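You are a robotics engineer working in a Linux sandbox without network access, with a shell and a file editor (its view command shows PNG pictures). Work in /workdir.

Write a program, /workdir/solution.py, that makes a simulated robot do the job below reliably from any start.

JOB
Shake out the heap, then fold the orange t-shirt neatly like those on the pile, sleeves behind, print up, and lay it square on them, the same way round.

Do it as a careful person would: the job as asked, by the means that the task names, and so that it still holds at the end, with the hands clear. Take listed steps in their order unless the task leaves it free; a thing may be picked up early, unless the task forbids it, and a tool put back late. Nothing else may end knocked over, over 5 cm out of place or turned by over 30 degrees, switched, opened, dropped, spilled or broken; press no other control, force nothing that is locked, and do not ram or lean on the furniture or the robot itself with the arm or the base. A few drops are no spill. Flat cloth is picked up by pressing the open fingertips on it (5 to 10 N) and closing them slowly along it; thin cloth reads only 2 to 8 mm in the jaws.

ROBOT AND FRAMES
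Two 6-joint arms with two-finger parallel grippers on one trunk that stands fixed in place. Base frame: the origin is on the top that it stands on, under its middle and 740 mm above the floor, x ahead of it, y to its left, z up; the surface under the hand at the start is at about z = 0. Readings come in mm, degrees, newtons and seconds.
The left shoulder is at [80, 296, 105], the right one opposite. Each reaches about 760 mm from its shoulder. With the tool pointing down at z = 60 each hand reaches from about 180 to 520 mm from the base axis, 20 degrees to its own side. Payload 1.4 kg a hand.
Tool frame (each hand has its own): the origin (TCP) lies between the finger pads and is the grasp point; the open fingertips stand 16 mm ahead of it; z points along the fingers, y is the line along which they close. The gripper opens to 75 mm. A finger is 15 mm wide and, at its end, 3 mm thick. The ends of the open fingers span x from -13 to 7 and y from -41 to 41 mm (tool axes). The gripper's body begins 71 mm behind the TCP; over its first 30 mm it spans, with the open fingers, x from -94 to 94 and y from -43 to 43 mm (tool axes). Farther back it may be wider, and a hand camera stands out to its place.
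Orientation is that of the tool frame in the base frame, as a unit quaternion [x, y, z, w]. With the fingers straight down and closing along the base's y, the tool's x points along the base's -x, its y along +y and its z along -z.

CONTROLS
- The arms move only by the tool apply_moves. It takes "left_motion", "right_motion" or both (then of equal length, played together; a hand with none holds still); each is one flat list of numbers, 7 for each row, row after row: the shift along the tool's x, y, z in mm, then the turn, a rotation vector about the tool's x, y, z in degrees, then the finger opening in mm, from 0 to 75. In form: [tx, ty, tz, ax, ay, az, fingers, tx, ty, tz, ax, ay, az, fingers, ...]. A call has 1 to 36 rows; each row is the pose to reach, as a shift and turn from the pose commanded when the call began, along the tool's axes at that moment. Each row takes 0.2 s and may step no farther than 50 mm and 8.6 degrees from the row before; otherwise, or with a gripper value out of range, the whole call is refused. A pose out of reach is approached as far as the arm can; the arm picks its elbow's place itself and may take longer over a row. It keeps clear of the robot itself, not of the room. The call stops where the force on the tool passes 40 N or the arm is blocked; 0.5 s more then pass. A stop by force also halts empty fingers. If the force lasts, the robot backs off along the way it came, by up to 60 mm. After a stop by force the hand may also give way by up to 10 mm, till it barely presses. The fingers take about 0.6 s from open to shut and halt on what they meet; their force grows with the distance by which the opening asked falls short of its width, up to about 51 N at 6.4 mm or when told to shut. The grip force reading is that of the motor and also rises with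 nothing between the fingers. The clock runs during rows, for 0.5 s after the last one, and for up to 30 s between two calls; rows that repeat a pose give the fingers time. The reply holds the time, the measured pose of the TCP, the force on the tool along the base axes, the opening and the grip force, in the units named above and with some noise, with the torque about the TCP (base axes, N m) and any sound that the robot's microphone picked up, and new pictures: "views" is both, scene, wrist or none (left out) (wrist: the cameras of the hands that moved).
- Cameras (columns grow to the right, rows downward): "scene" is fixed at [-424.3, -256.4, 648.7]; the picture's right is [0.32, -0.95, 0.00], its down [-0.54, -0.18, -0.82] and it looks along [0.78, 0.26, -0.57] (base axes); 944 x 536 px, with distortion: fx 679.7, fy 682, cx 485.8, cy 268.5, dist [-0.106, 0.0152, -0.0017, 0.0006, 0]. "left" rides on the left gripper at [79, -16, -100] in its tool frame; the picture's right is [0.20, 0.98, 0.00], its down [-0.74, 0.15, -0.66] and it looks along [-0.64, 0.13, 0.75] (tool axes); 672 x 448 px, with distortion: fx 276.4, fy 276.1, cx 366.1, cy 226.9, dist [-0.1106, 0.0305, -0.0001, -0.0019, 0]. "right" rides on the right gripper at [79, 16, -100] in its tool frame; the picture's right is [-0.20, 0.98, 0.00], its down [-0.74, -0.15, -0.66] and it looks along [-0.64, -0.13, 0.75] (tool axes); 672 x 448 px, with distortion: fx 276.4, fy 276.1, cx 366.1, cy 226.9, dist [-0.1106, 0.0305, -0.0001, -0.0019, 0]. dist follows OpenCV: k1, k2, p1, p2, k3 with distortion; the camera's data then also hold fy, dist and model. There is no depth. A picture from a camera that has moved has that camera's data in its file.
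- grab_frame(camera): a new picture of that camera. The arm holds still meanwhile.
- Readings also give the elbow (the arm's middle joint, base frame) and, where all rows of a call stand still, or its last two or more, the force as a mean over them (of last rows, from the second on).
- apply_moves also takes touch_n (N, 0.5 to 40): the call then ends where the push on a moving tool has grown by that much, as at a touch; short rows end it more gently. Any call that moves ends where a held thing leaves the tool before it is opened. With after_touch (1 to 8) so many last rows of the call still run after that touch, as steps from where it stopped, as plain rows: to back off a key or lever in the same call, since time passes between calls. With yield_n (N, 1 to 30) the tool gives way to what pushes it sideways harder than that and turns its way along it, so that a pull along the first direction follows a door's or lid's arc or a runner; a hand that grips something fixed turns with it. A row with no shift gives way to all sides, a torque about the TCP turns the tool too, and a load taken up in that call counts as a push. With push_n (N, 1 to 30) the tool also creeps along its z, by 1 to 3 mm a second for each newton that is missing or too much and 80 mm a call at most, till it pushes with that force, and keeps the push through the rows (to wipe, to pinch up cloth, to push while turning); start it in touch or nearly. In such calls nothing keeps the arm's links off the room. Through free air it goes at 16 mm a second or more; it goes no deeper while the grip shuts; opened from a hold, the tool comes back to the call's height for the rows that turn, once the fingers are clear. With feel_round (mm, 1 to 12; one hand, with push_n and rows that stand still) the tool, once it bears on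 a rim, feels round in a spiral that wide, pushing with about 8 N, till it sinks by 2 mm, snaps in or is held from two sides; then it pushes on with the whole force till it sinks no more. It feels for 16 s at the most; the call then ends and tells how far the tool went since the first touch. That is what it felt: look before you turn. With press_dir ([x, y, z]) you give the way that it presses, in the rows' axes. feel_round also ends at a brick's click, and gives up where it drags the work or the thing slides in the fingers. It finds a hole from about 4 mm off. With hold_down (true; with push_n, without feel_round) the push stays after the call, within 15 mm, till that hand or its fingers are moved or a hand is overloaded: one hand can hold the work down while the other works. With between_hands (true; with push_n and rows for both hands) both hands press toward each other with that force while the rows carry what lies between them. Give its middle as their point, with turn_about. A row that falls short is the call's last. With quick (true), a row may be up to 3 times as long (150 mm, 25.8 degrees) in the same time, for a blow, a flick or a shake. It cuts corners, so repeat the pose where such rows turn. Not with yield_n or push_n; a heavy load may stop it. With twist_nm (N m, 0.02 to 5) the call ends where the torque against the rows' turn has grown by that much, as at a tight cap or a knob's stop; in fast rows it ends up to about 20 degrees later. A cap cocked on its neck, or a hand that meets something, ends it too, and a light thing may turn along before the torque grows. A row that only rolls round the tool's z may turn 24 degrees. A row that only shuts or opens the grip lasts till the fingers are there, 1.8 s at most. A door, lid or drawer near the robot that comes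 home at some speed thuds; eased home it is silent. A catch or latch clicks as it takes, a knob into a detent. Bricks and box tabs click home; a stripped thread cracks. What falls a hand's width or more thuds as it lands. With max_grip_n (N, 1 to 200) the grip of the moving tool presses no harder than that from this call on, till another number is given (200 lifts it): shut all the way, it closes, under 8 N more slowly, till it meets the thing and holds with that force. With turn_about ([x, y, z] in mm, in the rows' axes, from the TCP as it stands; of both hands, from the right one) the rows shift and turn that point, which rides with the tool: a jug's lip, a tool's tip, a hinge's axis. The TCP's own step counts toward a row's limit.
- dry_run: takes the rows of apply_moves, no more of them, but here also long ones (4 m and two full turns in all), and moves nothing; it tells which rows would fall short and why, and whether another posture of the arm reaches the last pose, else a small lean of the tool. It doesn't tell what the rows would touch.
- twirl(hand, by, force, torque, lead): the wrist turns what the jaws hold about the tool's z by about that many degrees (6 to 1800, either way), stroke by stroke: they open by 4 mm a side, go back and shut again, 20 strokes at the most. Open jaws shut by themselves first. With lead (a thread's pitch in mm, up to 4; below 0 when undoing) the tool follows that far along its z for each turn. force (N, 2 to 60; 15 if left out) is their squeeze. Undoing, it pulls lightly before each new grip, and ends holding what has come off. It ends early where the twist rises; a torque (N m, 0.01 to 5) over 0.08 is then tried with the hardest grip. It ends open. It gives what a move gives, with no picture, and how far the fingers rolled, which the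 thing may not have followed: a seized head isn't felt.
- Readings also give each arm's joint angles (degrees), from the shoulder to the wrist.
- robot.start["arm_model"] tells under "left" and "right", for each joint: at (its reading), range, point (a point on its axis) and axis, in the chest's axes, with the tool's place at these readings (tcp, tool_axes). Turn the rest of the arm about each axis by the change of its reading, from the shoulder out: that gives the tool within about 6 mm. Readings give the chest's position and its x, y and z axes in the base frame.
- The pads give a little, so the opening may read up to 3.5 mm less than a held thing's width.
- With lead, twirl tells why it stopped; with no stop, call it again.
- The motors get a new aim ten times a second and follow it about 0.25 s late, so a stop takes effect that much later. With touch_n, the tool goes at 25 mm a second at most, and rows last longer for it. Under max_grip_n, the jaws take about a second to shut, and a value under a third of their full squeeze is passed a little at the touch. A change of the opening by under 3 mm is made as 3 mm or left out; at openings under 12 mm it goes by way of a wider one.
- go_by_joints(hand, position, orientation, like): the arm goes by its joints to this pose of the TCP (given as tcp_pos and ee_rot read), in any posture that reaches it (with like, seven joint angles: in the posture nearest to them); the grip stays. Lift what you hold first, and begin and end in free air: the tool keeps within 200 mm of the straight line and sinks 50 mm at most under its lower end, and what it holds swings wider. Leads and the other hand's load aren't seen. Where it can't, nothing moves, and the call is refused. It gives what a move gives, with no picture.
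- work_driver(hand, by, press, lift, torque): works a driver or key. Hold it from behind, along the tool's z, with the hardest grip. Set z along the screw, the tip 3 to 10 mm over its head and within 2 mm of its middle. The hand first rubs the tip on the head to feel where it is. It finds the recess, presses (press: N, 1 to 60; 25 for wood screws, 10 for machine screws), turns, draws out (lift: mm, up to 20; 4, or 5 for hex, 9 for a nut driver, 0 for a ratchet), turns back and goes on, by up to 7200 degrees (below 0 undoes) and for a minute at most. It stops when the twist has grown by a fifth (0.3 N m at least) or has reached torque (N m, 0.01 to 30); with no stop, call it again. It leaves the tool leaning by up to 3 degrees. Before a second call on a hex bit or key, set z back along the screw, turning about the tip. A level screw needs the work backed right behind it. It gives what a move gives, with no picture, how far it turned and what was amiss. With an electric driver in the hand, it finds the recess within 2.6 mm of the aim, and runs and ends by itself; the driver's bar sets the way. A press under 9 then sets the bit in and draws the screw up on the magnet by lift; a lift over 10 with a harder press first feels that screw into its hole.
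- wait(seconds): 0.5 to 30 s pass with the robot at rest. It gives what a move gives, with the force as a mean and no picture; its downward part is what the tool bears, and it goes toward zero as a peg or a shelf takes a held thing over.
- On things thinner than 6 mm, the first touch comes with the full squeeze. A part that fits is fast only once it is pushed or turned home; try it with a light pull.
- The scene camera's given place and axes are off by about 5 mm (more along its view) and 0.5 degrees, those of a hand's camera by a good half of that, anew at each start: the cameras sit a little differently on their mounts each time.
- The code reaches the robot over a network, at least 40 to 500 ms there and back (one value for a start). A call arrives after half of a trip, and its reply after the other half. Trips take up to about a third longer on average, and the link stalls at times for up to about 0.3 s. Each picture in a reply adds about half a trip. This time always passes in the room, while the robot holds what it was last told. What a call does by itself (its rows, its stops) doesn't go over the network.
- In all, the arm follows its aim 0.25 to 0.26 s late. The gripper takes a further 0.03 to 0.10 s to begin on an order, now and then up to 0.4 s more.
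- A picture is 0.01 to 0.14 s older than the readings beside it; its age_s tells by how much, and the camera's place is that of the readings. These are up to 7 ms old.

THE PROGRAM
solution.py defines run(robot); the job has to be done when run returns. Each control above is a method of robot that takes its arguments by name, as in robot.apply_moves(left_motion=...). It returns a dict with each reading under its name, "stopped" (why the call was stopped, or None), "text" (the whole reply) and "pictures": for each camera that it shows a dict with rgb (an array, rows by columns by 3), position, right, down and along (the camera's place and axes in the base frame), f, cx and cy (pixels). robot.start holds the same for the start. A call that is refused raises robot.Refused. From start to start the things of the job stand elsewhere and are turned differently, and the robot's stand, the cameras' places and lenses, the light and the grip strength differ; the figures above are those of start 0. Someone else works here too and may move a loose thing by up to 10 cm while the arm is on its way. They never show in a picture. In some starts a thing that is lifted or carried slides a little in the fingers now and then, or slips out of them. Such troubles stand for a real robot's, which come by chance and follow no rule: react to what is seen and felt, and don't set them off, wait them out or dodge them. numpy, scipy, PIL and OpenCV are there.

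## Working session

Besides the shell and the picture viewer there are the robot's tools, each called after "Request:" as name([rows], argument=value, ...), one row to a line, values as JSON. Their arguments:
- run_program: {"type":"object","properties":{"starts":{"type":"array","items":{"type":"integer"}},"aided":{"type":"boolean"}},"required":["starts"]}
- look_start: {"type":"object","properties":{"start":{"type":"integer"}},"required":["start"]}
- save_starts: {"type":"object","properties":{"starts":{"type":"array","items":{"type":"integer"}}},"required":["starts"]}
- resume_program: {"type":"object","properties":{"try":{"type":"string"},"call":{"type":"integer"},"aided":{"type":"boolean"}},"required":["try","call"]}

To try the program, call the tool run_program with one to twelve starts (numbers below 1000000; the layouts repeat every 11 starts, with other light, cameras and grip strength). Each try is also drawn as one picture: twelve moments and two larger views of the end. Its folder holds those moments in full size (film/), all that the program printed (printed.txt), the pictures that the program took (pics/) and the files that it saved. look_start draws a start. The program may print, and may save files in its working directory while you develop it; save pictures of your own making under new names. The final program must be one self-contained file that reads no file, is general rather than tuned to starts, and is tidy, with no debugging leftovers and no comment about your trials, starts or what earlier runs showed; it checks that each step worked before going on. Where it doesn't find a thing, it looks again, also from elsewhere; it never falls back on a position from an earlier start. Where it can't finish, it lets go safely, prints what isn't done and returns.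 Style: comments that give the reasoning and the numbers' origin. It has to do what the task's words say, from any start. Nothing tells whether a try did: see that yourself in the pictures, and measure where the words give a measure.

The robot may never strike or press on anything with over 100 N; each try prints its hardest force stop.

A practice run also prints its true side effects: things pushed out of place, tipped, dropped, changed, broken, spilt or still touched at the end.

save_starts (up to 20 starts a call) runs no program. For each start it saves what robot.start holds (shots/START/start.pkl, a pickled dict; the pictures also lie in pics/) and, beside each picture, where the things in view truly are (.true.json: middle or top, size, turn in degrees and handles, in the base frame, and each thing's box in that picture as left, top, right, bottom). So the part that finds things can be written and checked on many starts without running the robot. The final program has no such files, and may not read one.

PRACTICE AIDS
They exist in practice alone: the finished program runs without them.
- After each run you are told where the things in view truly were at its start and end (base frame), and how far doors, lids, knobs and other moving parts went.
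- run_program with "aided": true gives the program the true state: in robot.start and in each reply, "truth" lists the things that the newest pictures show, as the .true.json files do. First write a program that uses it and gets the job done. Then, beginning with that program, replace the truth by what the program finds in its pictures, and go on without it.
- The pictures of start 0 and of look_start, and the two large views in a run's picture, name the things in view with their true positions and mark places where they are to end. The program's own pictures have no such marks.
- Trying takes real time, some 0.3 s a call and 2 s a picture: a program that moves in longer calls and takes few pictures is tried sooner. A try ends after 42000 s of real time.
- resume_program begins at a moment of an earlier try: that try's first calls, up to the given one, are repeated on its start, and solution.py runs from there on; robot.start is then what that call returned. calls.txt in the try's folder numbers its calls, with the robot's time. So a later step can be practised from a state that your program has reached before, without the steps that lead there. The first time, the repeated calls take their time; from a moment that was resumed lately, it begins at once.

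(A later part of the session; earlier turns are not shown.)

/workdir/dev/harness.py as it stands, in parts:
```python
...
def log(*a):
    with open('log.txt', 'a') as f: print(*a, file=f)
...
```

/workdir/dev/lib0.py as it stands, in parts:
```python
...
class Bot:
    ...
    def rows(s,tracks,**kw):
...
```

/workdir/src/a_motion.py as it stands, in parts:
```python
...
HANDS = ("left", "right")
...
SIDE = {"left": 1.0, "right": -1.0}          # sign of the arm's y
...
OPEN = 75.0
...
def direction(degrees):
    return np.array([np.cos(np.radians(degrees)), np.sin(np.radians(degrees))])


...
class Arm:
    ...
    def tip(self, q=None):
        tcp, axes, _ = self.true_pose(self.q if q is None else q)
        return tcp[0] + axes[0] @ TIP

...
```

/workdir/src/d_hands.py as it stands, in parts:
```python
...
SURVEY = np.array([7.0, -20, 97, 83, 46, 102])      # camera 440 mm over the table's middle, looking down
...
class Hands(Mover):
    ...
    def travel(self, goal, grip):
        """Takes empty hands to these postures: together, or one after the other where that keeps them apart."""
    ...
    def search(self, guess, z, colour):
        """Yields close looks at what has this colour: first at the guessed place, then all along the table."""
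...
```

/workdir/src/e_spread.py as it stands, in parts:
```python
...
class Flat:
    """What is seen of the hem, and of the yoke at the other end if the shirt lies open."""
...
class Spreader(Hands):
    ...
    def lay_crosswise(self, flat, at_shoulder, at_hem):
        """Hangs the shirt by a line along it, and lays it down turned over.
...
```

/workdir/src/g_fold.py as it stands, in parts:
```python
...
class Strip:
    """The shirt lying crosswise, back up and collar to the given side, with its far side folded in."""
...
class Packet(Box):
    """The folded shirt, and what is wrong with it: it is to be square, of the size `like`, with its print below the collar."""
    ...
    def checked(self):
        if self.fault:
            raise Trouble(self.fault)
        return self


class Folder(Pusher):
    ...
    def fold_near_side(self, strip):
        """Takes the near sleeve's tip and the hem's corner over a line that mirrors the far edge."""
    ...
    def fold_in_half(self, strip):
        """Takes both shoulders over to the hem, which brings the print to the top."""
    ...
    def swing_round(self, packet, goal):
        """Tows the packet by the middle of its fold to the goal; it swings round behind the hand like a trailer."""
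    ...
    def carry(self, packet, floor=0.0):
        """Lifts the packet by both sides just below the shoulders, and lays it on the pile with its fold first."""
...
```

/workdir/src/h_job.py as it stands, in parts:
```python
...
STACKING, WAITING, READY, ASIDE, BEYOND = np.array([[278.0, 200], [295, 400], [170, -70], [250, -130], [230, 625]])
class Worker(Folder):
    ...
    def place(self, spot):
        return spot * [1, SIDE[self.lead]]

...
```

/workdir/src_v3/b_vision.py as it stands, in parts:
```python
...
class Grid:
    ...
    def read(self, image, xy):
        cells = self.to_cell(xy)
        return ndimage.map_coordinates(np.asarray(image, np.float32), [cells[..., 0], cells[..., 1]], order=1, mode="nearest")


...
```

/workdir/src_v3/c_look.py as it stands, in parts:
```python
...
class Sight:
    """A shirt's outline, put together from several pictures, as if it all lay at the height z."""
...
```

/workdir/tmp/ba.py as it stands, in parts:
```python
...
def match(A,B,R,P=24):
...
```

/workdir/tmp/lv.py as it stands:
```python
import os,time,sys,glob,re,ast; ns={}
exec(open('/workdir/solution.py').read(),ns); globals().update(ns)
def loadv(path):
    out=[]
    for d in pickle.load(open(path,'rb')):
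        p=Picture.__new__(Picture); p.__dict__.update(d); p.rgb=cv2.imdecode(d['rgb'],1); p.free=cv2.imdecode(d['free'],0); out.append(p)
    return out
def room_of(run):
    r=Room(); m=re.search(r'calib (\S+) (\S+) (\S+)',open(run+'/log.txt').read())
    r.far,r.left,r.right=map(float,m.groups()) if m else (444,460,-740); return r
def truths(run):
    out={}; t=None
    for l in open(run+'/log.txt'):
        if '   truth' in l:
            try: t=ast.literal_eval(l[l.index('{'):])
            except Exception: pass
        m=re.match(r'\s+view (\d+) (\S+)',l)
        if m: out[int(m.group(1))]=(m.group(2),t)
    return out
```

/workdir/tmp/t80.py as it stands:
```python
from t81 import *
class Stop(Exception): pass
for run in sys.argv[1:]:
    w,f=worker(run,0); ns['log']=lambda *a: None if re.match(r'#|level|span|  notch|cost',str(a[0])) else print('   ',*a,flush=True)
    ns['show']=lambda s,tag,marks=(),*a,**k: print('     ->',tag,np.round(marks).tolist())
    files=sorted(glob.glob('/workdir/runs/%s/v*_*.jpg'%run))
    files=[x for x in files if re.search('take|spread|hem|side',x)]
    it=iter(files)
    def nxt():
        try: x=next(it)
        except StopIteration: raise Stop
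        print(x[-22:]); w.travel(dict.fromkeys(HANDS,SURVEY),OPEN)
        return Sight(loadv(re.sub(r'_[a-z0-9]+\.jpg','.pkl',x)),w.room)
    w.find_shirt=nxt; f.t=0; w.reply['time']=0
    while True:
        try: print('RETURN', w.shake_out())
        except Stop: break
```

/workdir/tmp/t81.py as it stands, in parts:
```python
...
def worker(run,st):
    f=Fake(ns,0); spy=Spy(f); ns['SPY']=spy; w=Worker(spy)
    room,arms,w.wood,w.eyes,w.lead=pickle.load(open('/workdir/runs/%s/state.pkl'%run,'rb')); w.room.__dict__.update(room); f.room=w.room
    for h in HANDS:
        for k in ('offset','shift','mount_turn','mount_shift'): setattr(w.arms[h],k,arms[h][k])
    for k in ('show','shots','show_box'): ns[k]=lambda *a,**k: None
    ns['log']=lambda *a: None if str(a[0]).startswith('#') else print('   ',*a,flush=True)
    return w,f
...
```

View /workdir/tmp/m.jpg

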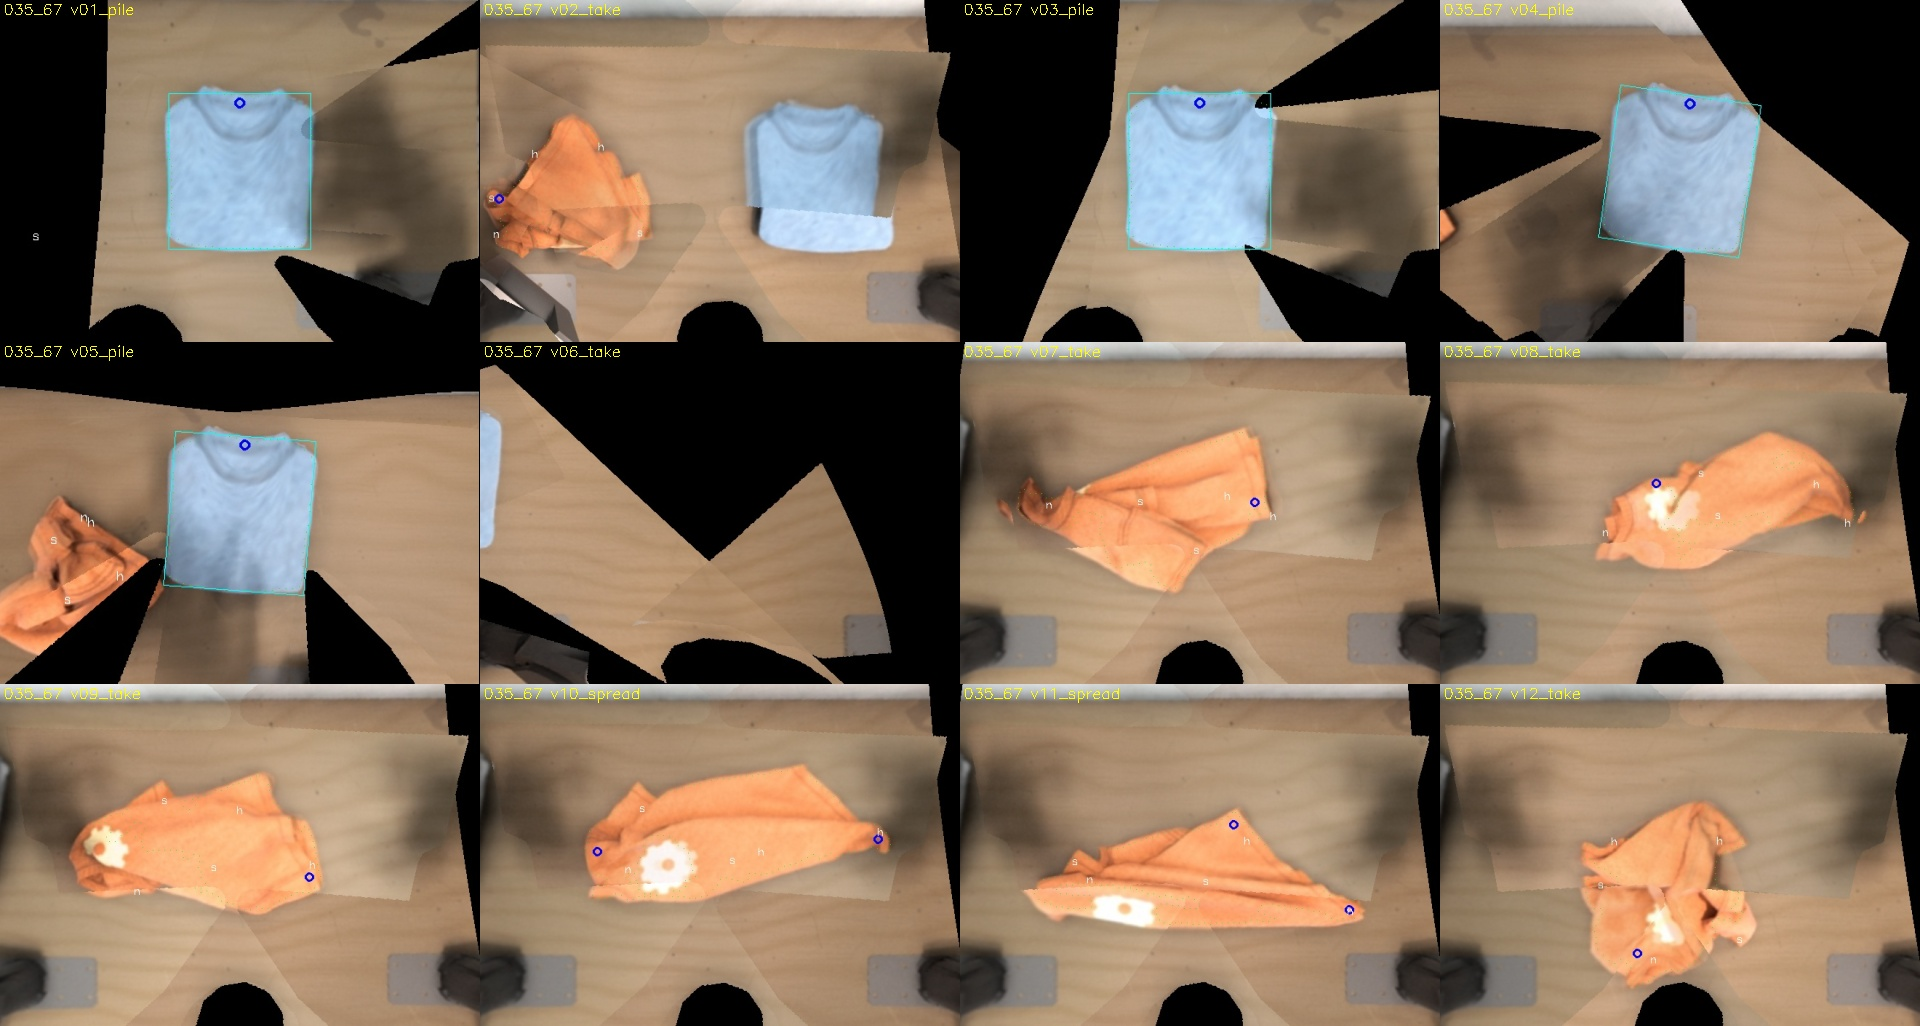

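```bash
cd /workdir/tmp; python3 - <<'EOF'
s=open('t80.py').read()
s=s.replace("        return Sight(loadv(re.sub(r'_[a-z0-9]+\\.jpg','.pkl',x)),w.room)","        try: return Sight(loadv(re.sub(r'_[a-z0-9]+\\.jpg','.pkl',x)),w.room)\n        except Trouble: return nxt()")
open('t80.py','w').write(s)
EOF
python3 t80.py 035_start67 035_start65 035_start70 2>&1 | grep -vE "idx 9 " | cut -c1-160 | paste -sd' ' | sed 's/5_start/\n/g' | tr -s ' ' | cut -c1-330
```

```text
67/v02_take.jpg after None hem 4.9 area 24284 -> take [[171.0, 111.0]] 
67/v06_take.jpg 
67/v07_take.jpg after trail hem 5.8 area 36476 -> take [[250.0, -75.0]] 
67/v08_take.jpg after trail hem 6.6 area 22912 -> take [[276.0, 33.0]] 
67/v09_take.jpg after trail hem 5.8 area 30968 -> take [[205.0, -95.0]] start67/v10_spread.jpg after trail hem 6.0 area 43912 -> spread [[240.0, 169.0], [257.0, -217.0]] start67/v11_spread.jpg after spread hem 7.0 area 34404 -> spread [[277.0, -46.0], [160.0, -205.0]] 
67/v12_take.jpg after spread hem 5.3 area 35968 -> spread [[257.0, -71.0], [162.0, -74.0]] crowd left row 13 of 17 17 idx 104 [283. 20. 323.] crowd right row 13 of 17 17 idx 96 [278. -48. 318.] crowd left row 14 of 17 14 idx 104 [284. 24. 332.] crowd right row 14 of 17 14 idx 96 [282. -47. 326.] start67/v13_spread.jpg after spre
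67/v15_hem.jpg after spread hem 3.2 area 58936 -> hem [[393.0, 94.0], [377.0, -101.0]] start67/v16_spread.jpg after lengthwise hem 3.2 area 68932 -> take [[395.0, 97.0]] 3
67/v17_hem.jpg after trail hem 3.9 area 63780 -> take [[114.0, -124.0]] 3
67/v18_hem.jpg after trail hem 3.8 area 59420 -> spread [[205.0, 107.0], [406.0, -123.0]] crowd right row 34 of 36 9 idx 17 [ 410. -128. 66.] crowd right row 35 of 36 15 idx 17 [ 413. -124. 64.] crowd right row 0 of 4 15 idx 17 [ 413. -124. 40.] crowd right row 1 of 4 16 idx 17 [ 413. -125. 17.] crowd right row 2 of 4 16 idx 17 
67/v20_hem.jpg after lengthwise hem 2.9 area 63080 -> spread [[120.0, 140.0], [137.0, -131.0]] start67/v21_spread.jpg after spread hem 5.6 area 64096 -> spread [[383.0, 110.0], [397.0, -134.0]] 
65/v02_take.jpg after None hem 6.0 area 27268 -> take [[273.0, -94.0]] 
65/v03_take.jpg after trail hem 5.7 area 42052 -> take [[264.0, 107.0]] start65/v04_spread.jpg after trail hem 6.1 area 45328 -> spread [[249.0, 217.0], [262.0, -149.0]] start65/v05_spread.jpg after spread hem 9.3 area 45332 -> spread [[212.0, 195.0], [268.0, 89.0]] start65/v06_spread.jpg after spread hem 5.5 area 63412 -> sprea
65/v08_hem.jpg after lengthwise hem 3.3 area 71592 -> hem [[112.0, 117.0], [113.0, -126.0]] 3
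65/v09_hem.jpg after lengthwise hem 4.5 area 54088 -> spread [[242.0, 119.0], [249.0, -126.0]] start65/v10_spread.jpg after spread hem 6.4 area 72248 -> spread [[377.0, 152.0], [403.0, -122.0]] 3
65/v11_hem.jpg flat: yoke -1.3 print 0 up False length 364 after spread hem 3.8 area 75064 -> hem [[255.0, 151.0], [109.0, 147.0]] 
65/v12_take.jpg after lengthwise hem 4.1 area 65660 -> take [[403.0, -110.0]] crowd right row 3 of 18 6 idx 13 [ 386. -114. 77.] 
65/v13_take.jpg after trail hem 6.7 area 36124 -> take [[170.0, 82.0]] start65/v14_spread.jpg after trail hem 6.7 area 42748 -> spread [[273.0, 203.0], [268.0, -189.0]] start65/v15_spread.jpg after spread hem 3.4 area 45072 -> spread [[211.0, 172.0], [291.0, -42.0]] 3
65/v16_hem.jpg after spread hem 2.7 area 58220 -> hem [[255.0, 131.0], [301.0, -86.0]] start65/v17_side96.jpg flat: yoke -1.7 print 3948 up True length 298 after lengthwise hem 2.8 area 85336 RETURN <Flat object at 0x7f6978f26cc0> tart65/v19_side128.jpg flat: yoke -1.3 print 0 up False length 368 after None hem 2.5 area 92460 ->
70/v02_take.jpg after None hem 4.5 area 30388 -> take [[111.0, -157.0]] 
70/v03_take.jpg after trail hem 6.8 area 43768 -> take [[289.0, 131.0]] start70/v04_spread.jpg after trail hem 7.1 area 49168 -> spread [[262.0, 219.0], [228.0, -180.0]] start70/v05_spread.jpg after spread hem 5.5 area 63740 -> spread [[188.0, 218.0], [371.0, -95.0]] 3
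70/v06_hem.jpg after spread hem 2.1 area 68176 -> hem [[321.0, 140.0], [339.0, -100.0]] tart70/v07_side128.jpg flat: yoke -2.6 print 0 up False length 315 after lengthwise hem 2.6 area 90676 -> side128 [[170.0, 149.0], [396.0, 122.0]] tart70/v08_side128.jpg flat: yoke -2.2 print 0 up False length 315 after crosswise hem 2.8 area
70/v13_hem.jpg after crosswise hem 3.2 area 80292 -> hem [[403.0, 151.0], [221.0, 148.0]] crowd left row 6 of 18 11 idx 104 [383. 145. 165.] crowd right row 6 of 18 11 idx 99 [226. 94. 167.] 3
70/v14_hem.jpg after lengthwise hem 2.2 area 81420 -> spread [[228.0, 183.0], [263.0, -139.0]] 3
70/v15_hem.jpg after spread hem 3.3 area 67240 -> hem [[403.0, 90.0], [403.0, -137.0]] start70/v16_spread.jpg after lengthwise hem 4.9 area 63072 -> spread [[198.0, 77.0], [170.0, -117.0]] 3
70/v17_hem.jpg after spread hem 3.6 area 55220 -> spread [[330.0, 66.0], [299.0, -100.0]] start70/v18_spread.jpg after spread hem 5.6 area 66860 -> spread [[396.0, 134.0], [403.0, -109.0]] crowd left row 27 of 28 8 idx 17 [397. 133. 59.] crowd left row 0 of 4 8 idx 17 [397. 133. 36.] crowd left row 1 of 4 8 idx 17 [397. 133. 13.
70/v21_hem.jpg after spread hem 4.4 area 52568 -> take [[134.0, 103.0]] 3
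70/v22_hem.jpg after trail hem 3.0 area 58580 -> hem [[192.0, 71.0], [194.0, -120.0]]
```

```bash
cd /workdir/tmp; cat > t92.py <<'EOF'
from t81 import *
def mirror(pics):
    M=np.diag([1.,-1,1])
    for p in pics:
        p.rgb=np.ascontiguousarray(p.rgb[:,::-1]); p.free=np.ascontiguousarray(p.free[:,::-1]); p.place=M@p.place; p.axes=M@p.axes*[-1,1,1]
        p.matrix=p.matrix.copy(); p.matrix[0,2]=p.rgb.shape[1]-1-p.matrix[0,2]; p.dist=p.dist*[1,1,1,-1,1]
    return pics
for run in sys.argv[2:]:
    mir=sys.argv[1]=='m'
    w,f=worker('035_start67' if mir else run,0); side=SIDE[w.lead]
    ns['log']=lambda *a: None if re.match(r'#|level|span|  notch|strip|  print|travel',str(a[0])) else print('   ',*a,flush=True)
    def sight(tag,k,z):
        x=sorted(glob.glob('/workdir/runs/%s/v*_%s.jpg'%(run,tag)))[k]; pics=loadv(re.sub(r'_[a-z0-9]+\.jpg','.pkl',x))
        w.travel(dict.fromkeys(HANDS,SURVEY),OPEN); print(run,tag,k)
        return Sight(mirror(pics) if mir else pics,w.room,z)
    w.half=np.array([97.,86]); w.pile=np.array([275,200*side,0.]); like=2*w.half+[0,6]
    w.holds=lambda *a: True
    w.lay_crosswise(Flat(sight('side9?',-1,3)),92,88)
    w.fold_near_side(Strip(sight('fold1',-1,8),side))
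    w.fold_in_half(Strip(sight('half',-1,10),side))
    w.swing_round(Packet(sight('packet',0,20),direction(-90*side),like).checked(),w.place(READY))
    w.carry(Packet(sight('packet',2,20),direction(-45*side),like).checked())
EOF
(python3 t92.py n 035_start60 035_start64 035_start66 035_start68 035_start71 > a.txt 2>&1 &  python3 t92.py m 035_start60 035_start64 035_start66 035_start68 035_start71 > b.txt 2>&1; wait); for f in a.txt b.txt; do grep -v "idx 9 " $f | paste -sd' ' | sed 's/035_start/\n/g' | tr -s ' ' | cut -c1-300; done
```

```text
60 side9? -1 flat: yoke -0.8 print 3580 up True length 290 cost 30.834063936200106 crowd left row 0 of 2 6 idx 13 [390. 128. 67.] crowd left row 1 of 2 7 idx 13 [390. 94. 54.] crowd left row 0 of 4 7 idx 13 [390. 94. 31.] crowd left row 1 of 4 6 idx 13 [390. 94. 8.] crowd left row 2 of 4 6 idx 13 [3
60 fold1 -1 cost 0.05978041958210143 sleeve tip 285.1581770517482 width 166.0 
60 half -1 plan [126, 114, 115, 112, 116, 131, 975] half (45, 35) 975 plan [133, 119, 109, 112, 115, 119, 163] half (30, 35) 163 
60 packet 0 course 35.78744192871082 plan [1, 1, 0, 0, 0, 0, 0, 0] plan [0, 0, 0, 0, 0, 0, 0, 30] 
60 packet 2 plan [41, 30, 0, 34, 165, 46, 41, 38, 0, 0, 0] plan [125, 121, 47, 35, 3, 0, 42, 41, 2, 1, 1] 
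64 side9? -1 flat: yoke -1.8 print 3704 up True length 385 cost 4.332714659699365e-08 
64 fold1 -1 cost 11.060912485517452 sleeve tip 281.01553520169307 width 166.0 
64 half -1 plan [107, 132, 130, 124, 132, 177, 464] half (45, 35) 464 plan [112, 112, 113, 116, 123, 144, 215] half (30, 35) 215 plan [103, 203, 143, 126, 127, 173, 341] half (60, 35) 341 plan [117, 165, 146, 140, 147, 167, 1110] half (45, 15) 1110 plan [121, 101, 86, 80, 97, 298, 478] plan [145, 11
64 packet 0 course 45.33903075283628 plan [51, 46, 0, 0, 0, 0, 0, 2] plan [7, 6, 0, 0, 0, 0, 0, 0] 
64 packet 2 plan [107, 83, 11, 95, 317, 5, 40, 30, 1, 0, 0] plan [377, 317, 41, 1, 3, 0, 48, 39, 10, 6, 4] 
66 side9? -1 flat: yoke -0.6 print 3720 up True length 389 cost 4.273248118533038e-08 crowd left row 1 of 15 6 idx 24 [172. 184. 312.] crowd left row 2 of 15 7 idx 24 [153. 185. 276.] crowd left row 3 of 15 7 idx 24 [135. 185. 240.] crowd left row 4 of 15 6 idx 24 [157. 185. 220.] crowd left row 5 o
66 fold1 -1 cost 10.731901820094254 sleeve tip 286.92491623557976 width 166.0 
66 half -1 plan [121, 97, 122, 88, 81, 73, 164] half (45, 35) 164 
66 packet 0 course 41.48999735509054 plan [0, 0, 0, 0, 0, 0, 0, 0] plan [0, 0, 0, 0, 0, 0, 0, 1] 
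66 packet 2 plan [127, 86, 4, 56, 212, 22, 45, 36, 0, 0, 1] plan [398, 286, 63, 5, 33, 0, 47, 41, 4, 2, 2] crowd left row 4 of 36 6 idx 24 [198. 173. 56.] crowd left row 5 of 36 6 idx 24 [192. 169. 67.] crowd left row 6 of 36 6 idx 24 [186. 165. 77.] crowd left row 7 of 36 6 idx 24 [180. 161. 87.] c
68 side9? -1 flat: yoke -1.5 print 3776 up True length 389 cost 4.671767604785878e-08 
68 fold1 -1 cost 8.753411105171718 sleeve tip 287.714706678535 width 166.0 
68 half -1 plan [106, 89, 93, 87, 97, 142, 158] half (45, 35) 158 crowd left row 16 of 25 7 idx 99 [246. 124. 81.] crowd right row 16 of 25 7 idx 101 [369. 138. 94.] crowd left row 17 of 25 9 idx 99 [246. 127. 78.] crowd right row 17 of 25 9 idx 101 [371. 143. 94.] crowd left row 18 of 25 9 idx 99 [
68 packet 0 course 41.91551421916648 plan [0, 0, 0, 0, 0, 0, 0, 2] plan [0, 0, 0, 0, 0, 0, 0, 9] 
68 packet 2 plan [76, 58, 4, 77, 231, 68, 54, 38, 0, 0, 1] plan [277, 216, 53, 7, 4, 0, 58, 42, 5, 3, 2] 
71 side9? -1 flat: yoke -1.0 print 3388 up True length 296 cost 32.324993712149784 crowd left row 4 of 19 7 idx 13 [383. 112. 128.] crowd left row 6 of 19 6 idx 13 [383. 117. 163.] 
71 fold1 -1 cost 7.364519237690982 sleeve tip 307.0577090021491 width 166.0 
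71 half -1 plan [137, 116, 112, 119, 114, 122, 669] half (45, 35) 669 plan [143, 121, 111, 109, 113, 99, 379] half (30, 35) 379 plan [130, 128, 124, 109, 105, 117, 190] half (60, 35) 190 
71 packet 0 course 42.040148117899065 plan [0, 0, 0, 0, 0, 0, 0, 1] plan [0, 0, 0, 0, 0, 0, 0, 6] 
71 packet 2 plan [90, 67, 3, 63, 242, 86, 50, 36, 0, 0, 1] plan [396, 293, 69, 7, 88, 0, 52, 37, 2, 1, 1]

60 side9? -1 flat: yoke -0.8 print 3580 up True length 290 cost 35.658276884242696 
60 fold1 -1 cost 0.7093545361328519 sleeve tip 285.1581770517482 width 166.0 
60 half -1 plan [125, 114, 113, 110, 121, 163, 692] half (45, 35) 692 plan [130, 107, 106, 104, 114, 154, 224] half (30, 35) 224 plan [124, 128, 121, 118, 121, 212, 195] half (60, 35) 212 plan [118, 141, 137, 130, 138, 157, 187] half (45, 15) 187 
60 packet 0 course -35.78744192871082 plan [0, 0, 0, 0, 0, 0, 0, 20] plan [4, 3, 0, 0, 0, 0, 0, 0] 
60 packet 2 plan [248, 162, 103, 118, 164, 7, 54, 60, 15, 11, 8] plan [43, 31, 1, 67, 248, 48, 42, 41, 0, 0, 0] 
64 side9? -1 flat: yoke -1.8 print 3704 up True length 385 cost 4.9386860285059766e-08 
64 fold1 -1 cost 1.4967591533261406 sleeve tip 281.01553520169307 width 166.0 
64 half -1 plan [88, 108, 108, 99, 105, 179, 683] half (45, 35) 683 plan [89, 96, 97, 96, 95, 186, 841] half (30, 35) 841 plan [86, 127, 118, 99, 98, 188, 594] half (60, 35) 594 plan [117, 140, 139, 127, 129, 172, 238] half (45, 15) 238 plan [136, 96, 85, 79, 75, 133, 542] plan [133, 92, 73, 72, 91,
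64 packet 0 course -45.33903075283628 plan [6, 5, 0, 0, 0, 0, 0, 0] plan [46, 41, 0, 0, 0, 0, 0, 1] 
64 packet 2 plan [490, 352, 48, 11, 3, 0, 46, 59, 15, 11, 8] plan [104, 79, 26, 138, 389, 25, 34, 43, 0, 0, 0] 
66 side9? -1 flat: yoke -0.6 print 3720 up True length 389 cost 4.693872454193037e-08 IK miss right [ -0. -9.7 -14.9 -3.6 14.8 33.9] [ -27. -62. 138. 88. 20. -118.] crowd right row 18 of 19 12 idx 82 [ 200. -194. 189.] 
66 fold1 -1 cost 0.39872094973917055 sleeve tip 286.92491623557976 width 166.0 
66 half -1 plan [123, 104, 102, 92, 86, 138, 152] half (45, 35) 152 crowd left row 23 of 30 7 idx 12 [ 382. -134. 85.] 
66 packet 0 course -41.48999735509054 plan [0, 0, 0, 0, 0, 0, 0, 3] plan [0, 0, 0, 0, 0, 0, 0, 0] 
66 packet 2 plan [410, 264, 87, 24, 811, 2, 69, 54, 17, 13, 10] plan [110, 82, 8, 87, 323, 59, 58, 41, 0, 0, 1] 
68 side9? -1 flat: yoke -1.5 print 3776 up True length 389 cost 4.66039886147002e-08 
68 fold1 -1 cost 0.5187446483657011 sleeve tip 287.714706678535 width 166.0 
68 half -1 plan [94, 90, 90, 84, 83, 157, 630] half (45, 35) 630 plan [98, 86, 86, 84, 92, 155, 864] half (30, 35) 864 plan [93, 99, 96, 87, 86, 157, 52299] half (60, 35) 52299 plan [111, 134, 128, 120, 130, 129, 198] half (45, 15) 198 
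68 packet 0 course -41.91551421916648 plan [0, 0, 0, 0, 0, 0, 0, 2] plan [0, 0, 0, 0, 0, 0, 0, 0] 
68 packet 2 plan [313, 223, 75, 21, 110, 1, 55, 59, 15, 11, 9] plan [71, 53, 10, 98, 316, 40, 44, 39, 0, 0, 1] 
71 side9? -1 flat: yoke -1.0 print 3388 up True length 296 cost 30.59508463384291 
71 fold1 -1 cost 2.2647710788009414 sleeve tip 307.0577090021491 width 166.0 
71 half -1 plan [135, 115, 112, 105, 99, 170, 628] half (45, 35) 628 plan [139, 114, 106, 103, 95, 161, 812] half (30, 35) 812 plan [127, 129, 122, 110, 111, 166, 199] half (60, 35) 199 crowd left row 18 of 28 7 idx 12 [ 382. -123. 85.] crowd left row 19 of 28 8 idx 12 [ 383. -129. 86.] crowd left r
71 packet 0 course -42.040148117899065 plan [0, 0, 0, 0, 0, 0, 0, 2] plan [0, 0, 0, 0, 0, 0, 0, 0] 
71 packet 2 plan [501, 306, 80, 34, 824, 6, 63, 52, 16, 12, 9] plan [116, 69, 13, 99, 364, 60, 52, 39, 0, 0, 1]
```

```bash
cd /workdir/tmp; cat > t93.py <<'EOF'
from t81 import *
exec(open('t92.py').read().split('for run in')[0])
for mir in (0,1):
  for run in sys.argv[1:]:
    for lim in ((4,176),(22,158)):
        w,f=worker('035_start67' if mir else run,0); side=SIDE[w.lead]
        for h in HANDS: w.arms[h].limits[4]=lim; f.arms[h].limits[4]=(4,176)
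        ns['log']=lambda *a: None
        x=sorted(glob.glob('/workdir/runs/%s/v*_side9?.jpg'%run))[-1]; pics=loadv(re.sub(r'_[a-z0-9]+\.jpg','.pkl',x))
        w.travel(dict.fromkeys(HANDS,SURVEY),OPEN); w.holds=lambda *a: True
        s=Sight(mirror(pics) if mir else pics,w.room,3); orig=w.play
        def play(rows,options):
            if options.get('quick') and len(rows)>8 and w.arms['left'].tip(rows[-1]['left'][0])[2]<40:
                print(mir,run,lim,len(rows))
                for h in HANDS: print('   ',h,*['%s%s'%(r[h][0].round().astype(int),w.arms[h].tip(r[h][0]).round().astype(int)) for r in rows[1:4:2]], 'min q5 %.0f'%min(r[h][0][4] for r in rows))
            return orig(rows,options)
        w.play=play
        w.lay_crosswise(Flat(s),92,88)
EOF
python3 t93.py 035_start60 035_start66 035_start68 2>&1 | grep -v crowd | cut -c1-200
```

```text
0 035_start60 (4, 176) 17
    left [  7 -48 101  86  71  85][175 185 304] [  4 -56 116  86  64  51][137 186 234] min q5 64
    right [ 64 -43  90  85  81 -30][ 119 -169  304] [ 70 -35 101  86  97 -40][ 160 -171  234] min q5 81
0 035_start60 (22, 158) 17
    left [  7 -48 101  86  71  85][175 185 304] [  4 -56 116  86  64  51][137 186 234] min q5 64
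    right [ 64 -43  90  85  81 -30][ 119 -169  304] [ 70 -35 101  86  97 -40][ 160 -171  234] min q5 81
0 035_start66 (4, 176) 15
    left [ 11 -47  97  86  48 -73][175 185 304] [  8 -54 112  86  48 -37][137 186 234] min q5 47
    right [ 67 -41  90  86  89 -16][ 119 -169  304] [ 64 -33 101  86  95 -33][ 160 -171  234] min q5 87
0 035_start66 (22, 158) 15
    left [ 11 -47  97  86  48 -73][175 185 304] [  8 -54 112  86  48 -37][137 186 234] min q5 47
    right [ 67 -41  90  86  89 -16][ 119 -169  304] [ 64 -33 101  86  95 -33][ 160 -171  234] min q5 87
0 035_start68 (4, 176) 15
    left [  8 -47  99  86  45 -76][175 185 304] [  5 -55 114  86  44 -43][136 186 234] min q5 44
    right [ 83 -41  87  86  97   0][ 119 -169  304] [ 68 -34  99  86  93 -25][ 160 -171  234] min q5 86
0 035_start68 (22, 158) 15
    left [  8 -47  99  86  45 -76][175 185 304] [  5 -55 114  86  44 -43][136 186 234] min q5 44
    right [ 83 -41  87  86  97   0][ 119 -169  304] [ 68 -34  99  86  93 -25][ 160 -171  234] min q5 86
1 035_start60 (4, 176) 19
    left [ 69 -43  91  86  87 -26][119 169 304] [ 58 -37 103  86  85 -50][160 171 234] min q5 85
    right [ -2 -48 104  86  60  69][ 175 -185  304] [ -5 -57 118  86  55  32][ 137 -186  234] min q5 55
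1 035_start60 (22, 158) 19
    left [ 69 -43  91  86  87 -26][119 169 304] [ 58 -37 103  86  85 -50][160 171 234] min q5 85
    right [ -2 -48 104  86  60  69][ 175 -185  304] [ -5 -57 118  86  55  32][ 137 -186  234] min q5 55
1 035_start66 (4, 176) 17
    left [ 41 -31  85  83  84 -44][220 174 318] [ 63 -41  94  86  87 -23][133 169 281] min q5 84
    right [ 20 -25  83  86  64 -69][ 248 -182  318] [ -3 -51 109  86  36 -68][ 162 -185  281] min q5 36
  IK miss right [-2.7  1.  -4.6  1.1  1.1 32. ] [ -26.  -62.  138.   88.   16. -118.]
1 035_start68 (4, 176) 22
    left [ 41 -31  85  83  84 -42][220 174 318] [ 62 -41  94  86  86 -22][133 169 281] min q5 84
    right [ 20 -25  83  86  64 -70][ 248 -182  318] [ -4 -51 109  86  36 -69][ 162 -185  281] min q5 35
1 035_start68 (22, 158) 22
    left [ 41 -31  85  83  84 -42][220 174 318] [ 62 -41  94  86  86 -22][133 169 281] min q5 84
    right [ 20 -25  83  86  64 -70][ 248 -182  318] [ -4 -51 109  86  36 -69][ 162 -185  281] min q5 35
```

```bash
cd /workdir/tmp; sed -i "s/for h in HANDS: print('   ',h,\*.*/for r in rows[:9]: print('   ',*['%s%s y%.0f'%(r[h][0].round().astype(int),w.arms[h].tip(r[h][0]).round().astype(int),heading(w.arms[h].orientation(r[h][0])[:,1])) for h in HANDS])/; s/print(mir,run,lim,len(rows))/print(mir,run,lim,len(rows),[w.arms[h].q.round() for h in HANDS],[w.arms[h].offset for h in HANDS])/; s/for lim in ((4,176),(22,158))/for lim in ((22,158),)/" t93.py; python3 t93.py 035_start66 035_start68 2>&1 | grep -v crowd | cut -c1-250
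```

```text
0 035_start66 (22, 158) 15 [array([ 39., -16.,  75.,  78., 100., -53.]), array([ 37., -14.,  75.,  79.,  97., -58.])] [array([-0. , -0.1, -0. ,  2.4, -0.4, -1.4]), array([ 0. , -0.2, -0.2, -1.1,  0.3,  1. ])]
    [ 31 -29  83  81  77 -57][248 182 318] y4 [ 44 -30  85  83  87 -43][ 220 -174  318] y168
    [ 11 -47  97  86  48 -73][175 185 304] y3 [ 67 -41  90  86  89 -16][ 119 -169  304] y168
    [  9 -50 104  86  47 -55][156 185 269] y16 [ 66 -38  96  86  92 -24][ 140 -170  269] y174
    [  8 -54 112  86  48 -37][137 186 234] y28 [ 64 -33 101  86  95 -33][ 160 -171  234] y-179
    [ 10 -52 117  80  50 -39][159 186 213] y26 [ 59 -31 105  82  94 -38][ 181 -171  214] y-178
    [ 13 -49 120  74  54 -39][181 186 193] y25 [ 55 -29 109  78  94 -42][ 201 -171  193] y-177
    [ 17 -46 124  68  60 -39][203 186 173] y24 [ 51 -26 113  74  95 -46][ 221 -171  173] y-177
    [ 19 -42 126  62  63 -42][225 186 152] y22 [ 48 -23 115  69  96 -49][ 241 -171  153] y-176
    [ 19 -37 128  57  66 -45][248 186 132] y20 [ 46 -18 117  65  97 -52][ 261 -171  132] y-175
0 035_start68 (22, 158) 15 [array([ 38., -15.,  74.,  79.,  99., -55.]), array([ 37., -16.,  74.,  78.,  95., -54.])] [array([ 0.1, -0.1, -0.1,  0.4, -0.6, -0.5]), array([ 0.3, -0.3, -0.1,  3.2,  2.7, -1.4])]
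    [ 30 -28  84  82  76 -60][248 182 318] y3 [ 45 -31  83  82  86 -37][ 220 -174  318] y166
    [  8 -47  99  86  45 -76][175 185 304] y3 [ 83 -41  87  86  97   0][ 119 -169  304] y167
    [  6 -51 106  86  44 -59][156 185 269] y15 [ 75 -38  93  86  95 -14][ 140 -170  269] y173
    [  5 -55 114  86  44 -43][136 186 234] y25 [ 68 -34  99  86  93 -25][ 160 -171  234] y-180
    [  6 -53 119  80  46 -44][158 186 213] y24 [ 62 -33 104  82  93 -31][ 180 -171  214] y-179
    [  8 -51 124  73  49 -45][180 186 193] y23 [ 57 -32 108  78  93 -36][ 200 -171  193] y-179
    [ 10 -48 128  67  52 -46][202 186 173] y22 [ 53 -29 112  73  93 -40][ 220 -171  173] y-178
    [ 11 -44 131  61  53 -48][224 186 152] y21 [ 50 -26 116  68  94 -44][ 240 -171  153] y-177
    [ 11 -39 133  55  55 -51][246 186 132] y20 [ 47 -22 118  64  94 -47][ 259 -171  132] y-177
  IK miss right [-2.7  1.  -4.6  1.1  1.1 32. ] [ -26.  -62.  138.   88.   16. -118.]
1 035_start68 (22, 158) 22 [array([ 35., -15.,  75.,  80.,  96., -56.]), array([ 37., -12.,  73.,  81., 100., -61.])] [array([ 0.1, -0.2, -0.1, -0.6,  1.4, -0.1]), array([-0.3, -0.1, -0.1, -3.2, -1.5,  4.1])]
    [ 38 -23  80  81  90 -49][270 175 327] y12 [ 28 -19  78  84  82 -66][ 286 -185  320] y175
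    [ 41 -31  85  83  84 -42][220 174 318] y14 [ 20 -25  83  86  64 -70][ 248 -182  318] y176
    [ 65 -43  90  86  86 -15][119 169 304] y13 [ -3 -49 105  86  35 -83][ 175 -185  304] y170
    [ 62 -41  94  86  86 -22][133 169 281] y9 [ -4 -51 109  86  36 -69][ 162 -185  281] y161
    [ 60 -39  98  86  86 -29][147 170 257] y5 [ -4 -54 114  86  37 -54][ 150 -185  257] y154
    [ 57 -36 102  85  87 -36][160 171 234] y-1 [ -5 -56 118  86  39 -40][ 137 -185  234] y145
    [ 54 -35 105  83  87 -39][174 171 220] y-1 [ -3 -53 121  83  40 -43][ 153 -186  220] y147
    [ 51 -34 108  80  88 -42][188 171 206] y-1 [  0 -48 123  79  42 -44][ 168 -186  206] y149
    [ 49 -31 110  78  88 -44][202 171 192] y-1 [  4 -43 123  76  45 -45][ 183 -186  192] y152
```

```bash
cd /workdir/runs; for d in 035_* 034_* 033_*; do python3 - $d <<'EOF'
import sys,re
L=open(sys.argv[1]+'/log.txt').read().split('\n')
for i,l in enumerate(L):
    m=re.match(r'\s+view (\d+) (side\d+)',l)
    if not m: continue
    seg=[]
    for k in L[i+1:]:
        if re.match(r'\s+view',k): break
        seg.append(k)
    sp=[j for j,k in enumerate(seg) if k.startswith('span')]
    if not sp: continue
    calls=[k for k in seg[sp[0]:] if ' apply ' in k]
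    res=[k[:110] for k in seg if k.startswith(('strip','  after'))]
    print(sys.argv[1],m.group(1),m.group(2),[re.search(r'(\d+) rows t=([\d.]+)',c).groups() for c in calls[:2]],res[:1])
EOF
done
```

```text
035_start60 7 side96 [('4', '226.1'), ('16', '230.1')] ['strip half 92 length 375 misfit 2.1 head -92 out 2 print 0 [217. 253. 285. 229. 234. 226.] [ 398.9 -199. ]']
035_start61 7 side128 [('4', '248.6'), ('17', '253.0')] ['  after crosswise hem 7.2 area 91032 ends 396']
035_start61 8 side96 [('4', '283.9'), ('15', '287.8')] ['strip half 79 length 363 misfit 3.3 head -89 out 2 print 0 [191. 231. 260. 229. 243. 219.] [ 405.7 -182.7]']
035_start62 11 side128 [('4', '400.2'), ('16', '404.6')] ['  after crosswise hem 6.3 area 77096 ends 387']
035_start63 12 side128 [('4', '448.2'), ('16', '452.6')] ['  after crosswise hem 2.1 area 105744 ends 445']
035_start63 13 side95 [('4', '486.9'), ('15', '491.0')] ['strip half 77 length 381 misfit 2.0 head -92 out 2 print 0 [223. 261. 276. 215. 222. 215.] [ 390.7 -188.6]']
035_start64 6 side128 [('4', '185.7'), ('17', '189.9')] ['  after crosswise hem 1.9 area 100016 ends 437']
035_start64 7 side95 [('4', '219.7'), ('16', '223.8')] ['strip half 90 length 390 misfit 2.2 head -91 out 1 print 0 [223. 266. 290. 225. 222. 219.] [ 389.1 -195.1]']
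035_start65 17 side96 [('4', '613.9'), ('16', '618.0')] ['strip half 98 length 378 misfit 2.3 head -91 out 3 print 0 [252. 261. 259. 239. 275. 235.] [ 390.3 -194.1]']
035_start65 19 side128 [('4', '659.5'), ('16', '663.7')] []
035_start66 7 side128 [('4', '235.9'), ('17', '240.4')] ['  after crosswise hem 2.2 area 101848 ends 434']
035_start66 8 side96 [('4', '275.4'), ('17', '280.0')] ['strip half 90 length 387 misfit 2.5 head -90 out 1 print 0 [225. 277. 285. 229. 237. 233.] [ 396.9 -192.9]']
035_start68 5 side128 [('4', '144.1'), ('16', '148.1')] ['  after crosswise hem 2.0 area 103056 ends 441']
035_start68 6 side95 [('4', '175.8'), ('15', '179.6')] ['strip half 84 length 389 misfit 2.0 head -91 out 0 print 0 [219. 270. 287. 223. 226. 224.] [ 392.6 -195.1]']
035_start69 10 side128 [('4', '364.7'), ('18', '369.2')] ['  after crosswise hem 3.2 area 90508 ends 414']
035_start69 11 side96 [('4', '402.2'), ('16', '406.4')] ['strip half 85 length 371 misfit 3.4 head -87 out 3 print 0 [193. 238. 283. 215. 225. 229.] [ 423.8 -183.4]']
035_start69 23 side96 [('4', '656.6'), ('16', '660.9')] ['strip half 92 length 389 misfit 3.1 head -90 out 1 print 0 [232. 266. 289. 228. 230. 231.] [ 399.3 -206.8]']
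035_start70 9 side128 [('4', '250.9'), ('17', '255.1')] ['  after crosswise hem 3.3 area 101180 ends 433']
035_start70 10 side96 [('4', '284.3'), ('15', '288.2')] ['strip half 88 length 378 misfit 2.3 head -88 out 3 print 0 [231. 272. 267. 231. 248. 265.] [ 398.8 -196.2]']
035_start70 12 side128 [('4', '321.6'), ('16', '325.7')] ['  after crosswise hem 3.2 area 80292 ends 384']
035_start71 7 side96 [('4', '232.2'), ('16', '236.3')] ['strip half 97 length 381 misfit 1.7 head -89 out 1 print 0 [236. 292. 304. 232. 232. 219.] [ 405.5 -188.3]']
034_start40 1 side96 [('4', '221.4'), ('16', '225.4')] ['strip half 95 length 387 misfit 1.9 head -91 out 3 print 0 [241. 284. 300. 227. 227. 226.] [ 393.6 -191.9]']
033_start40 1 side96 [('4', '221.1'), ('15', '225.1')] ['strip half 95 length 386 misfit 2.0 head -92 out 2 print 0 [232. 274. 286. 228. 228. 227.] [ 392.4 -190.9]']
```

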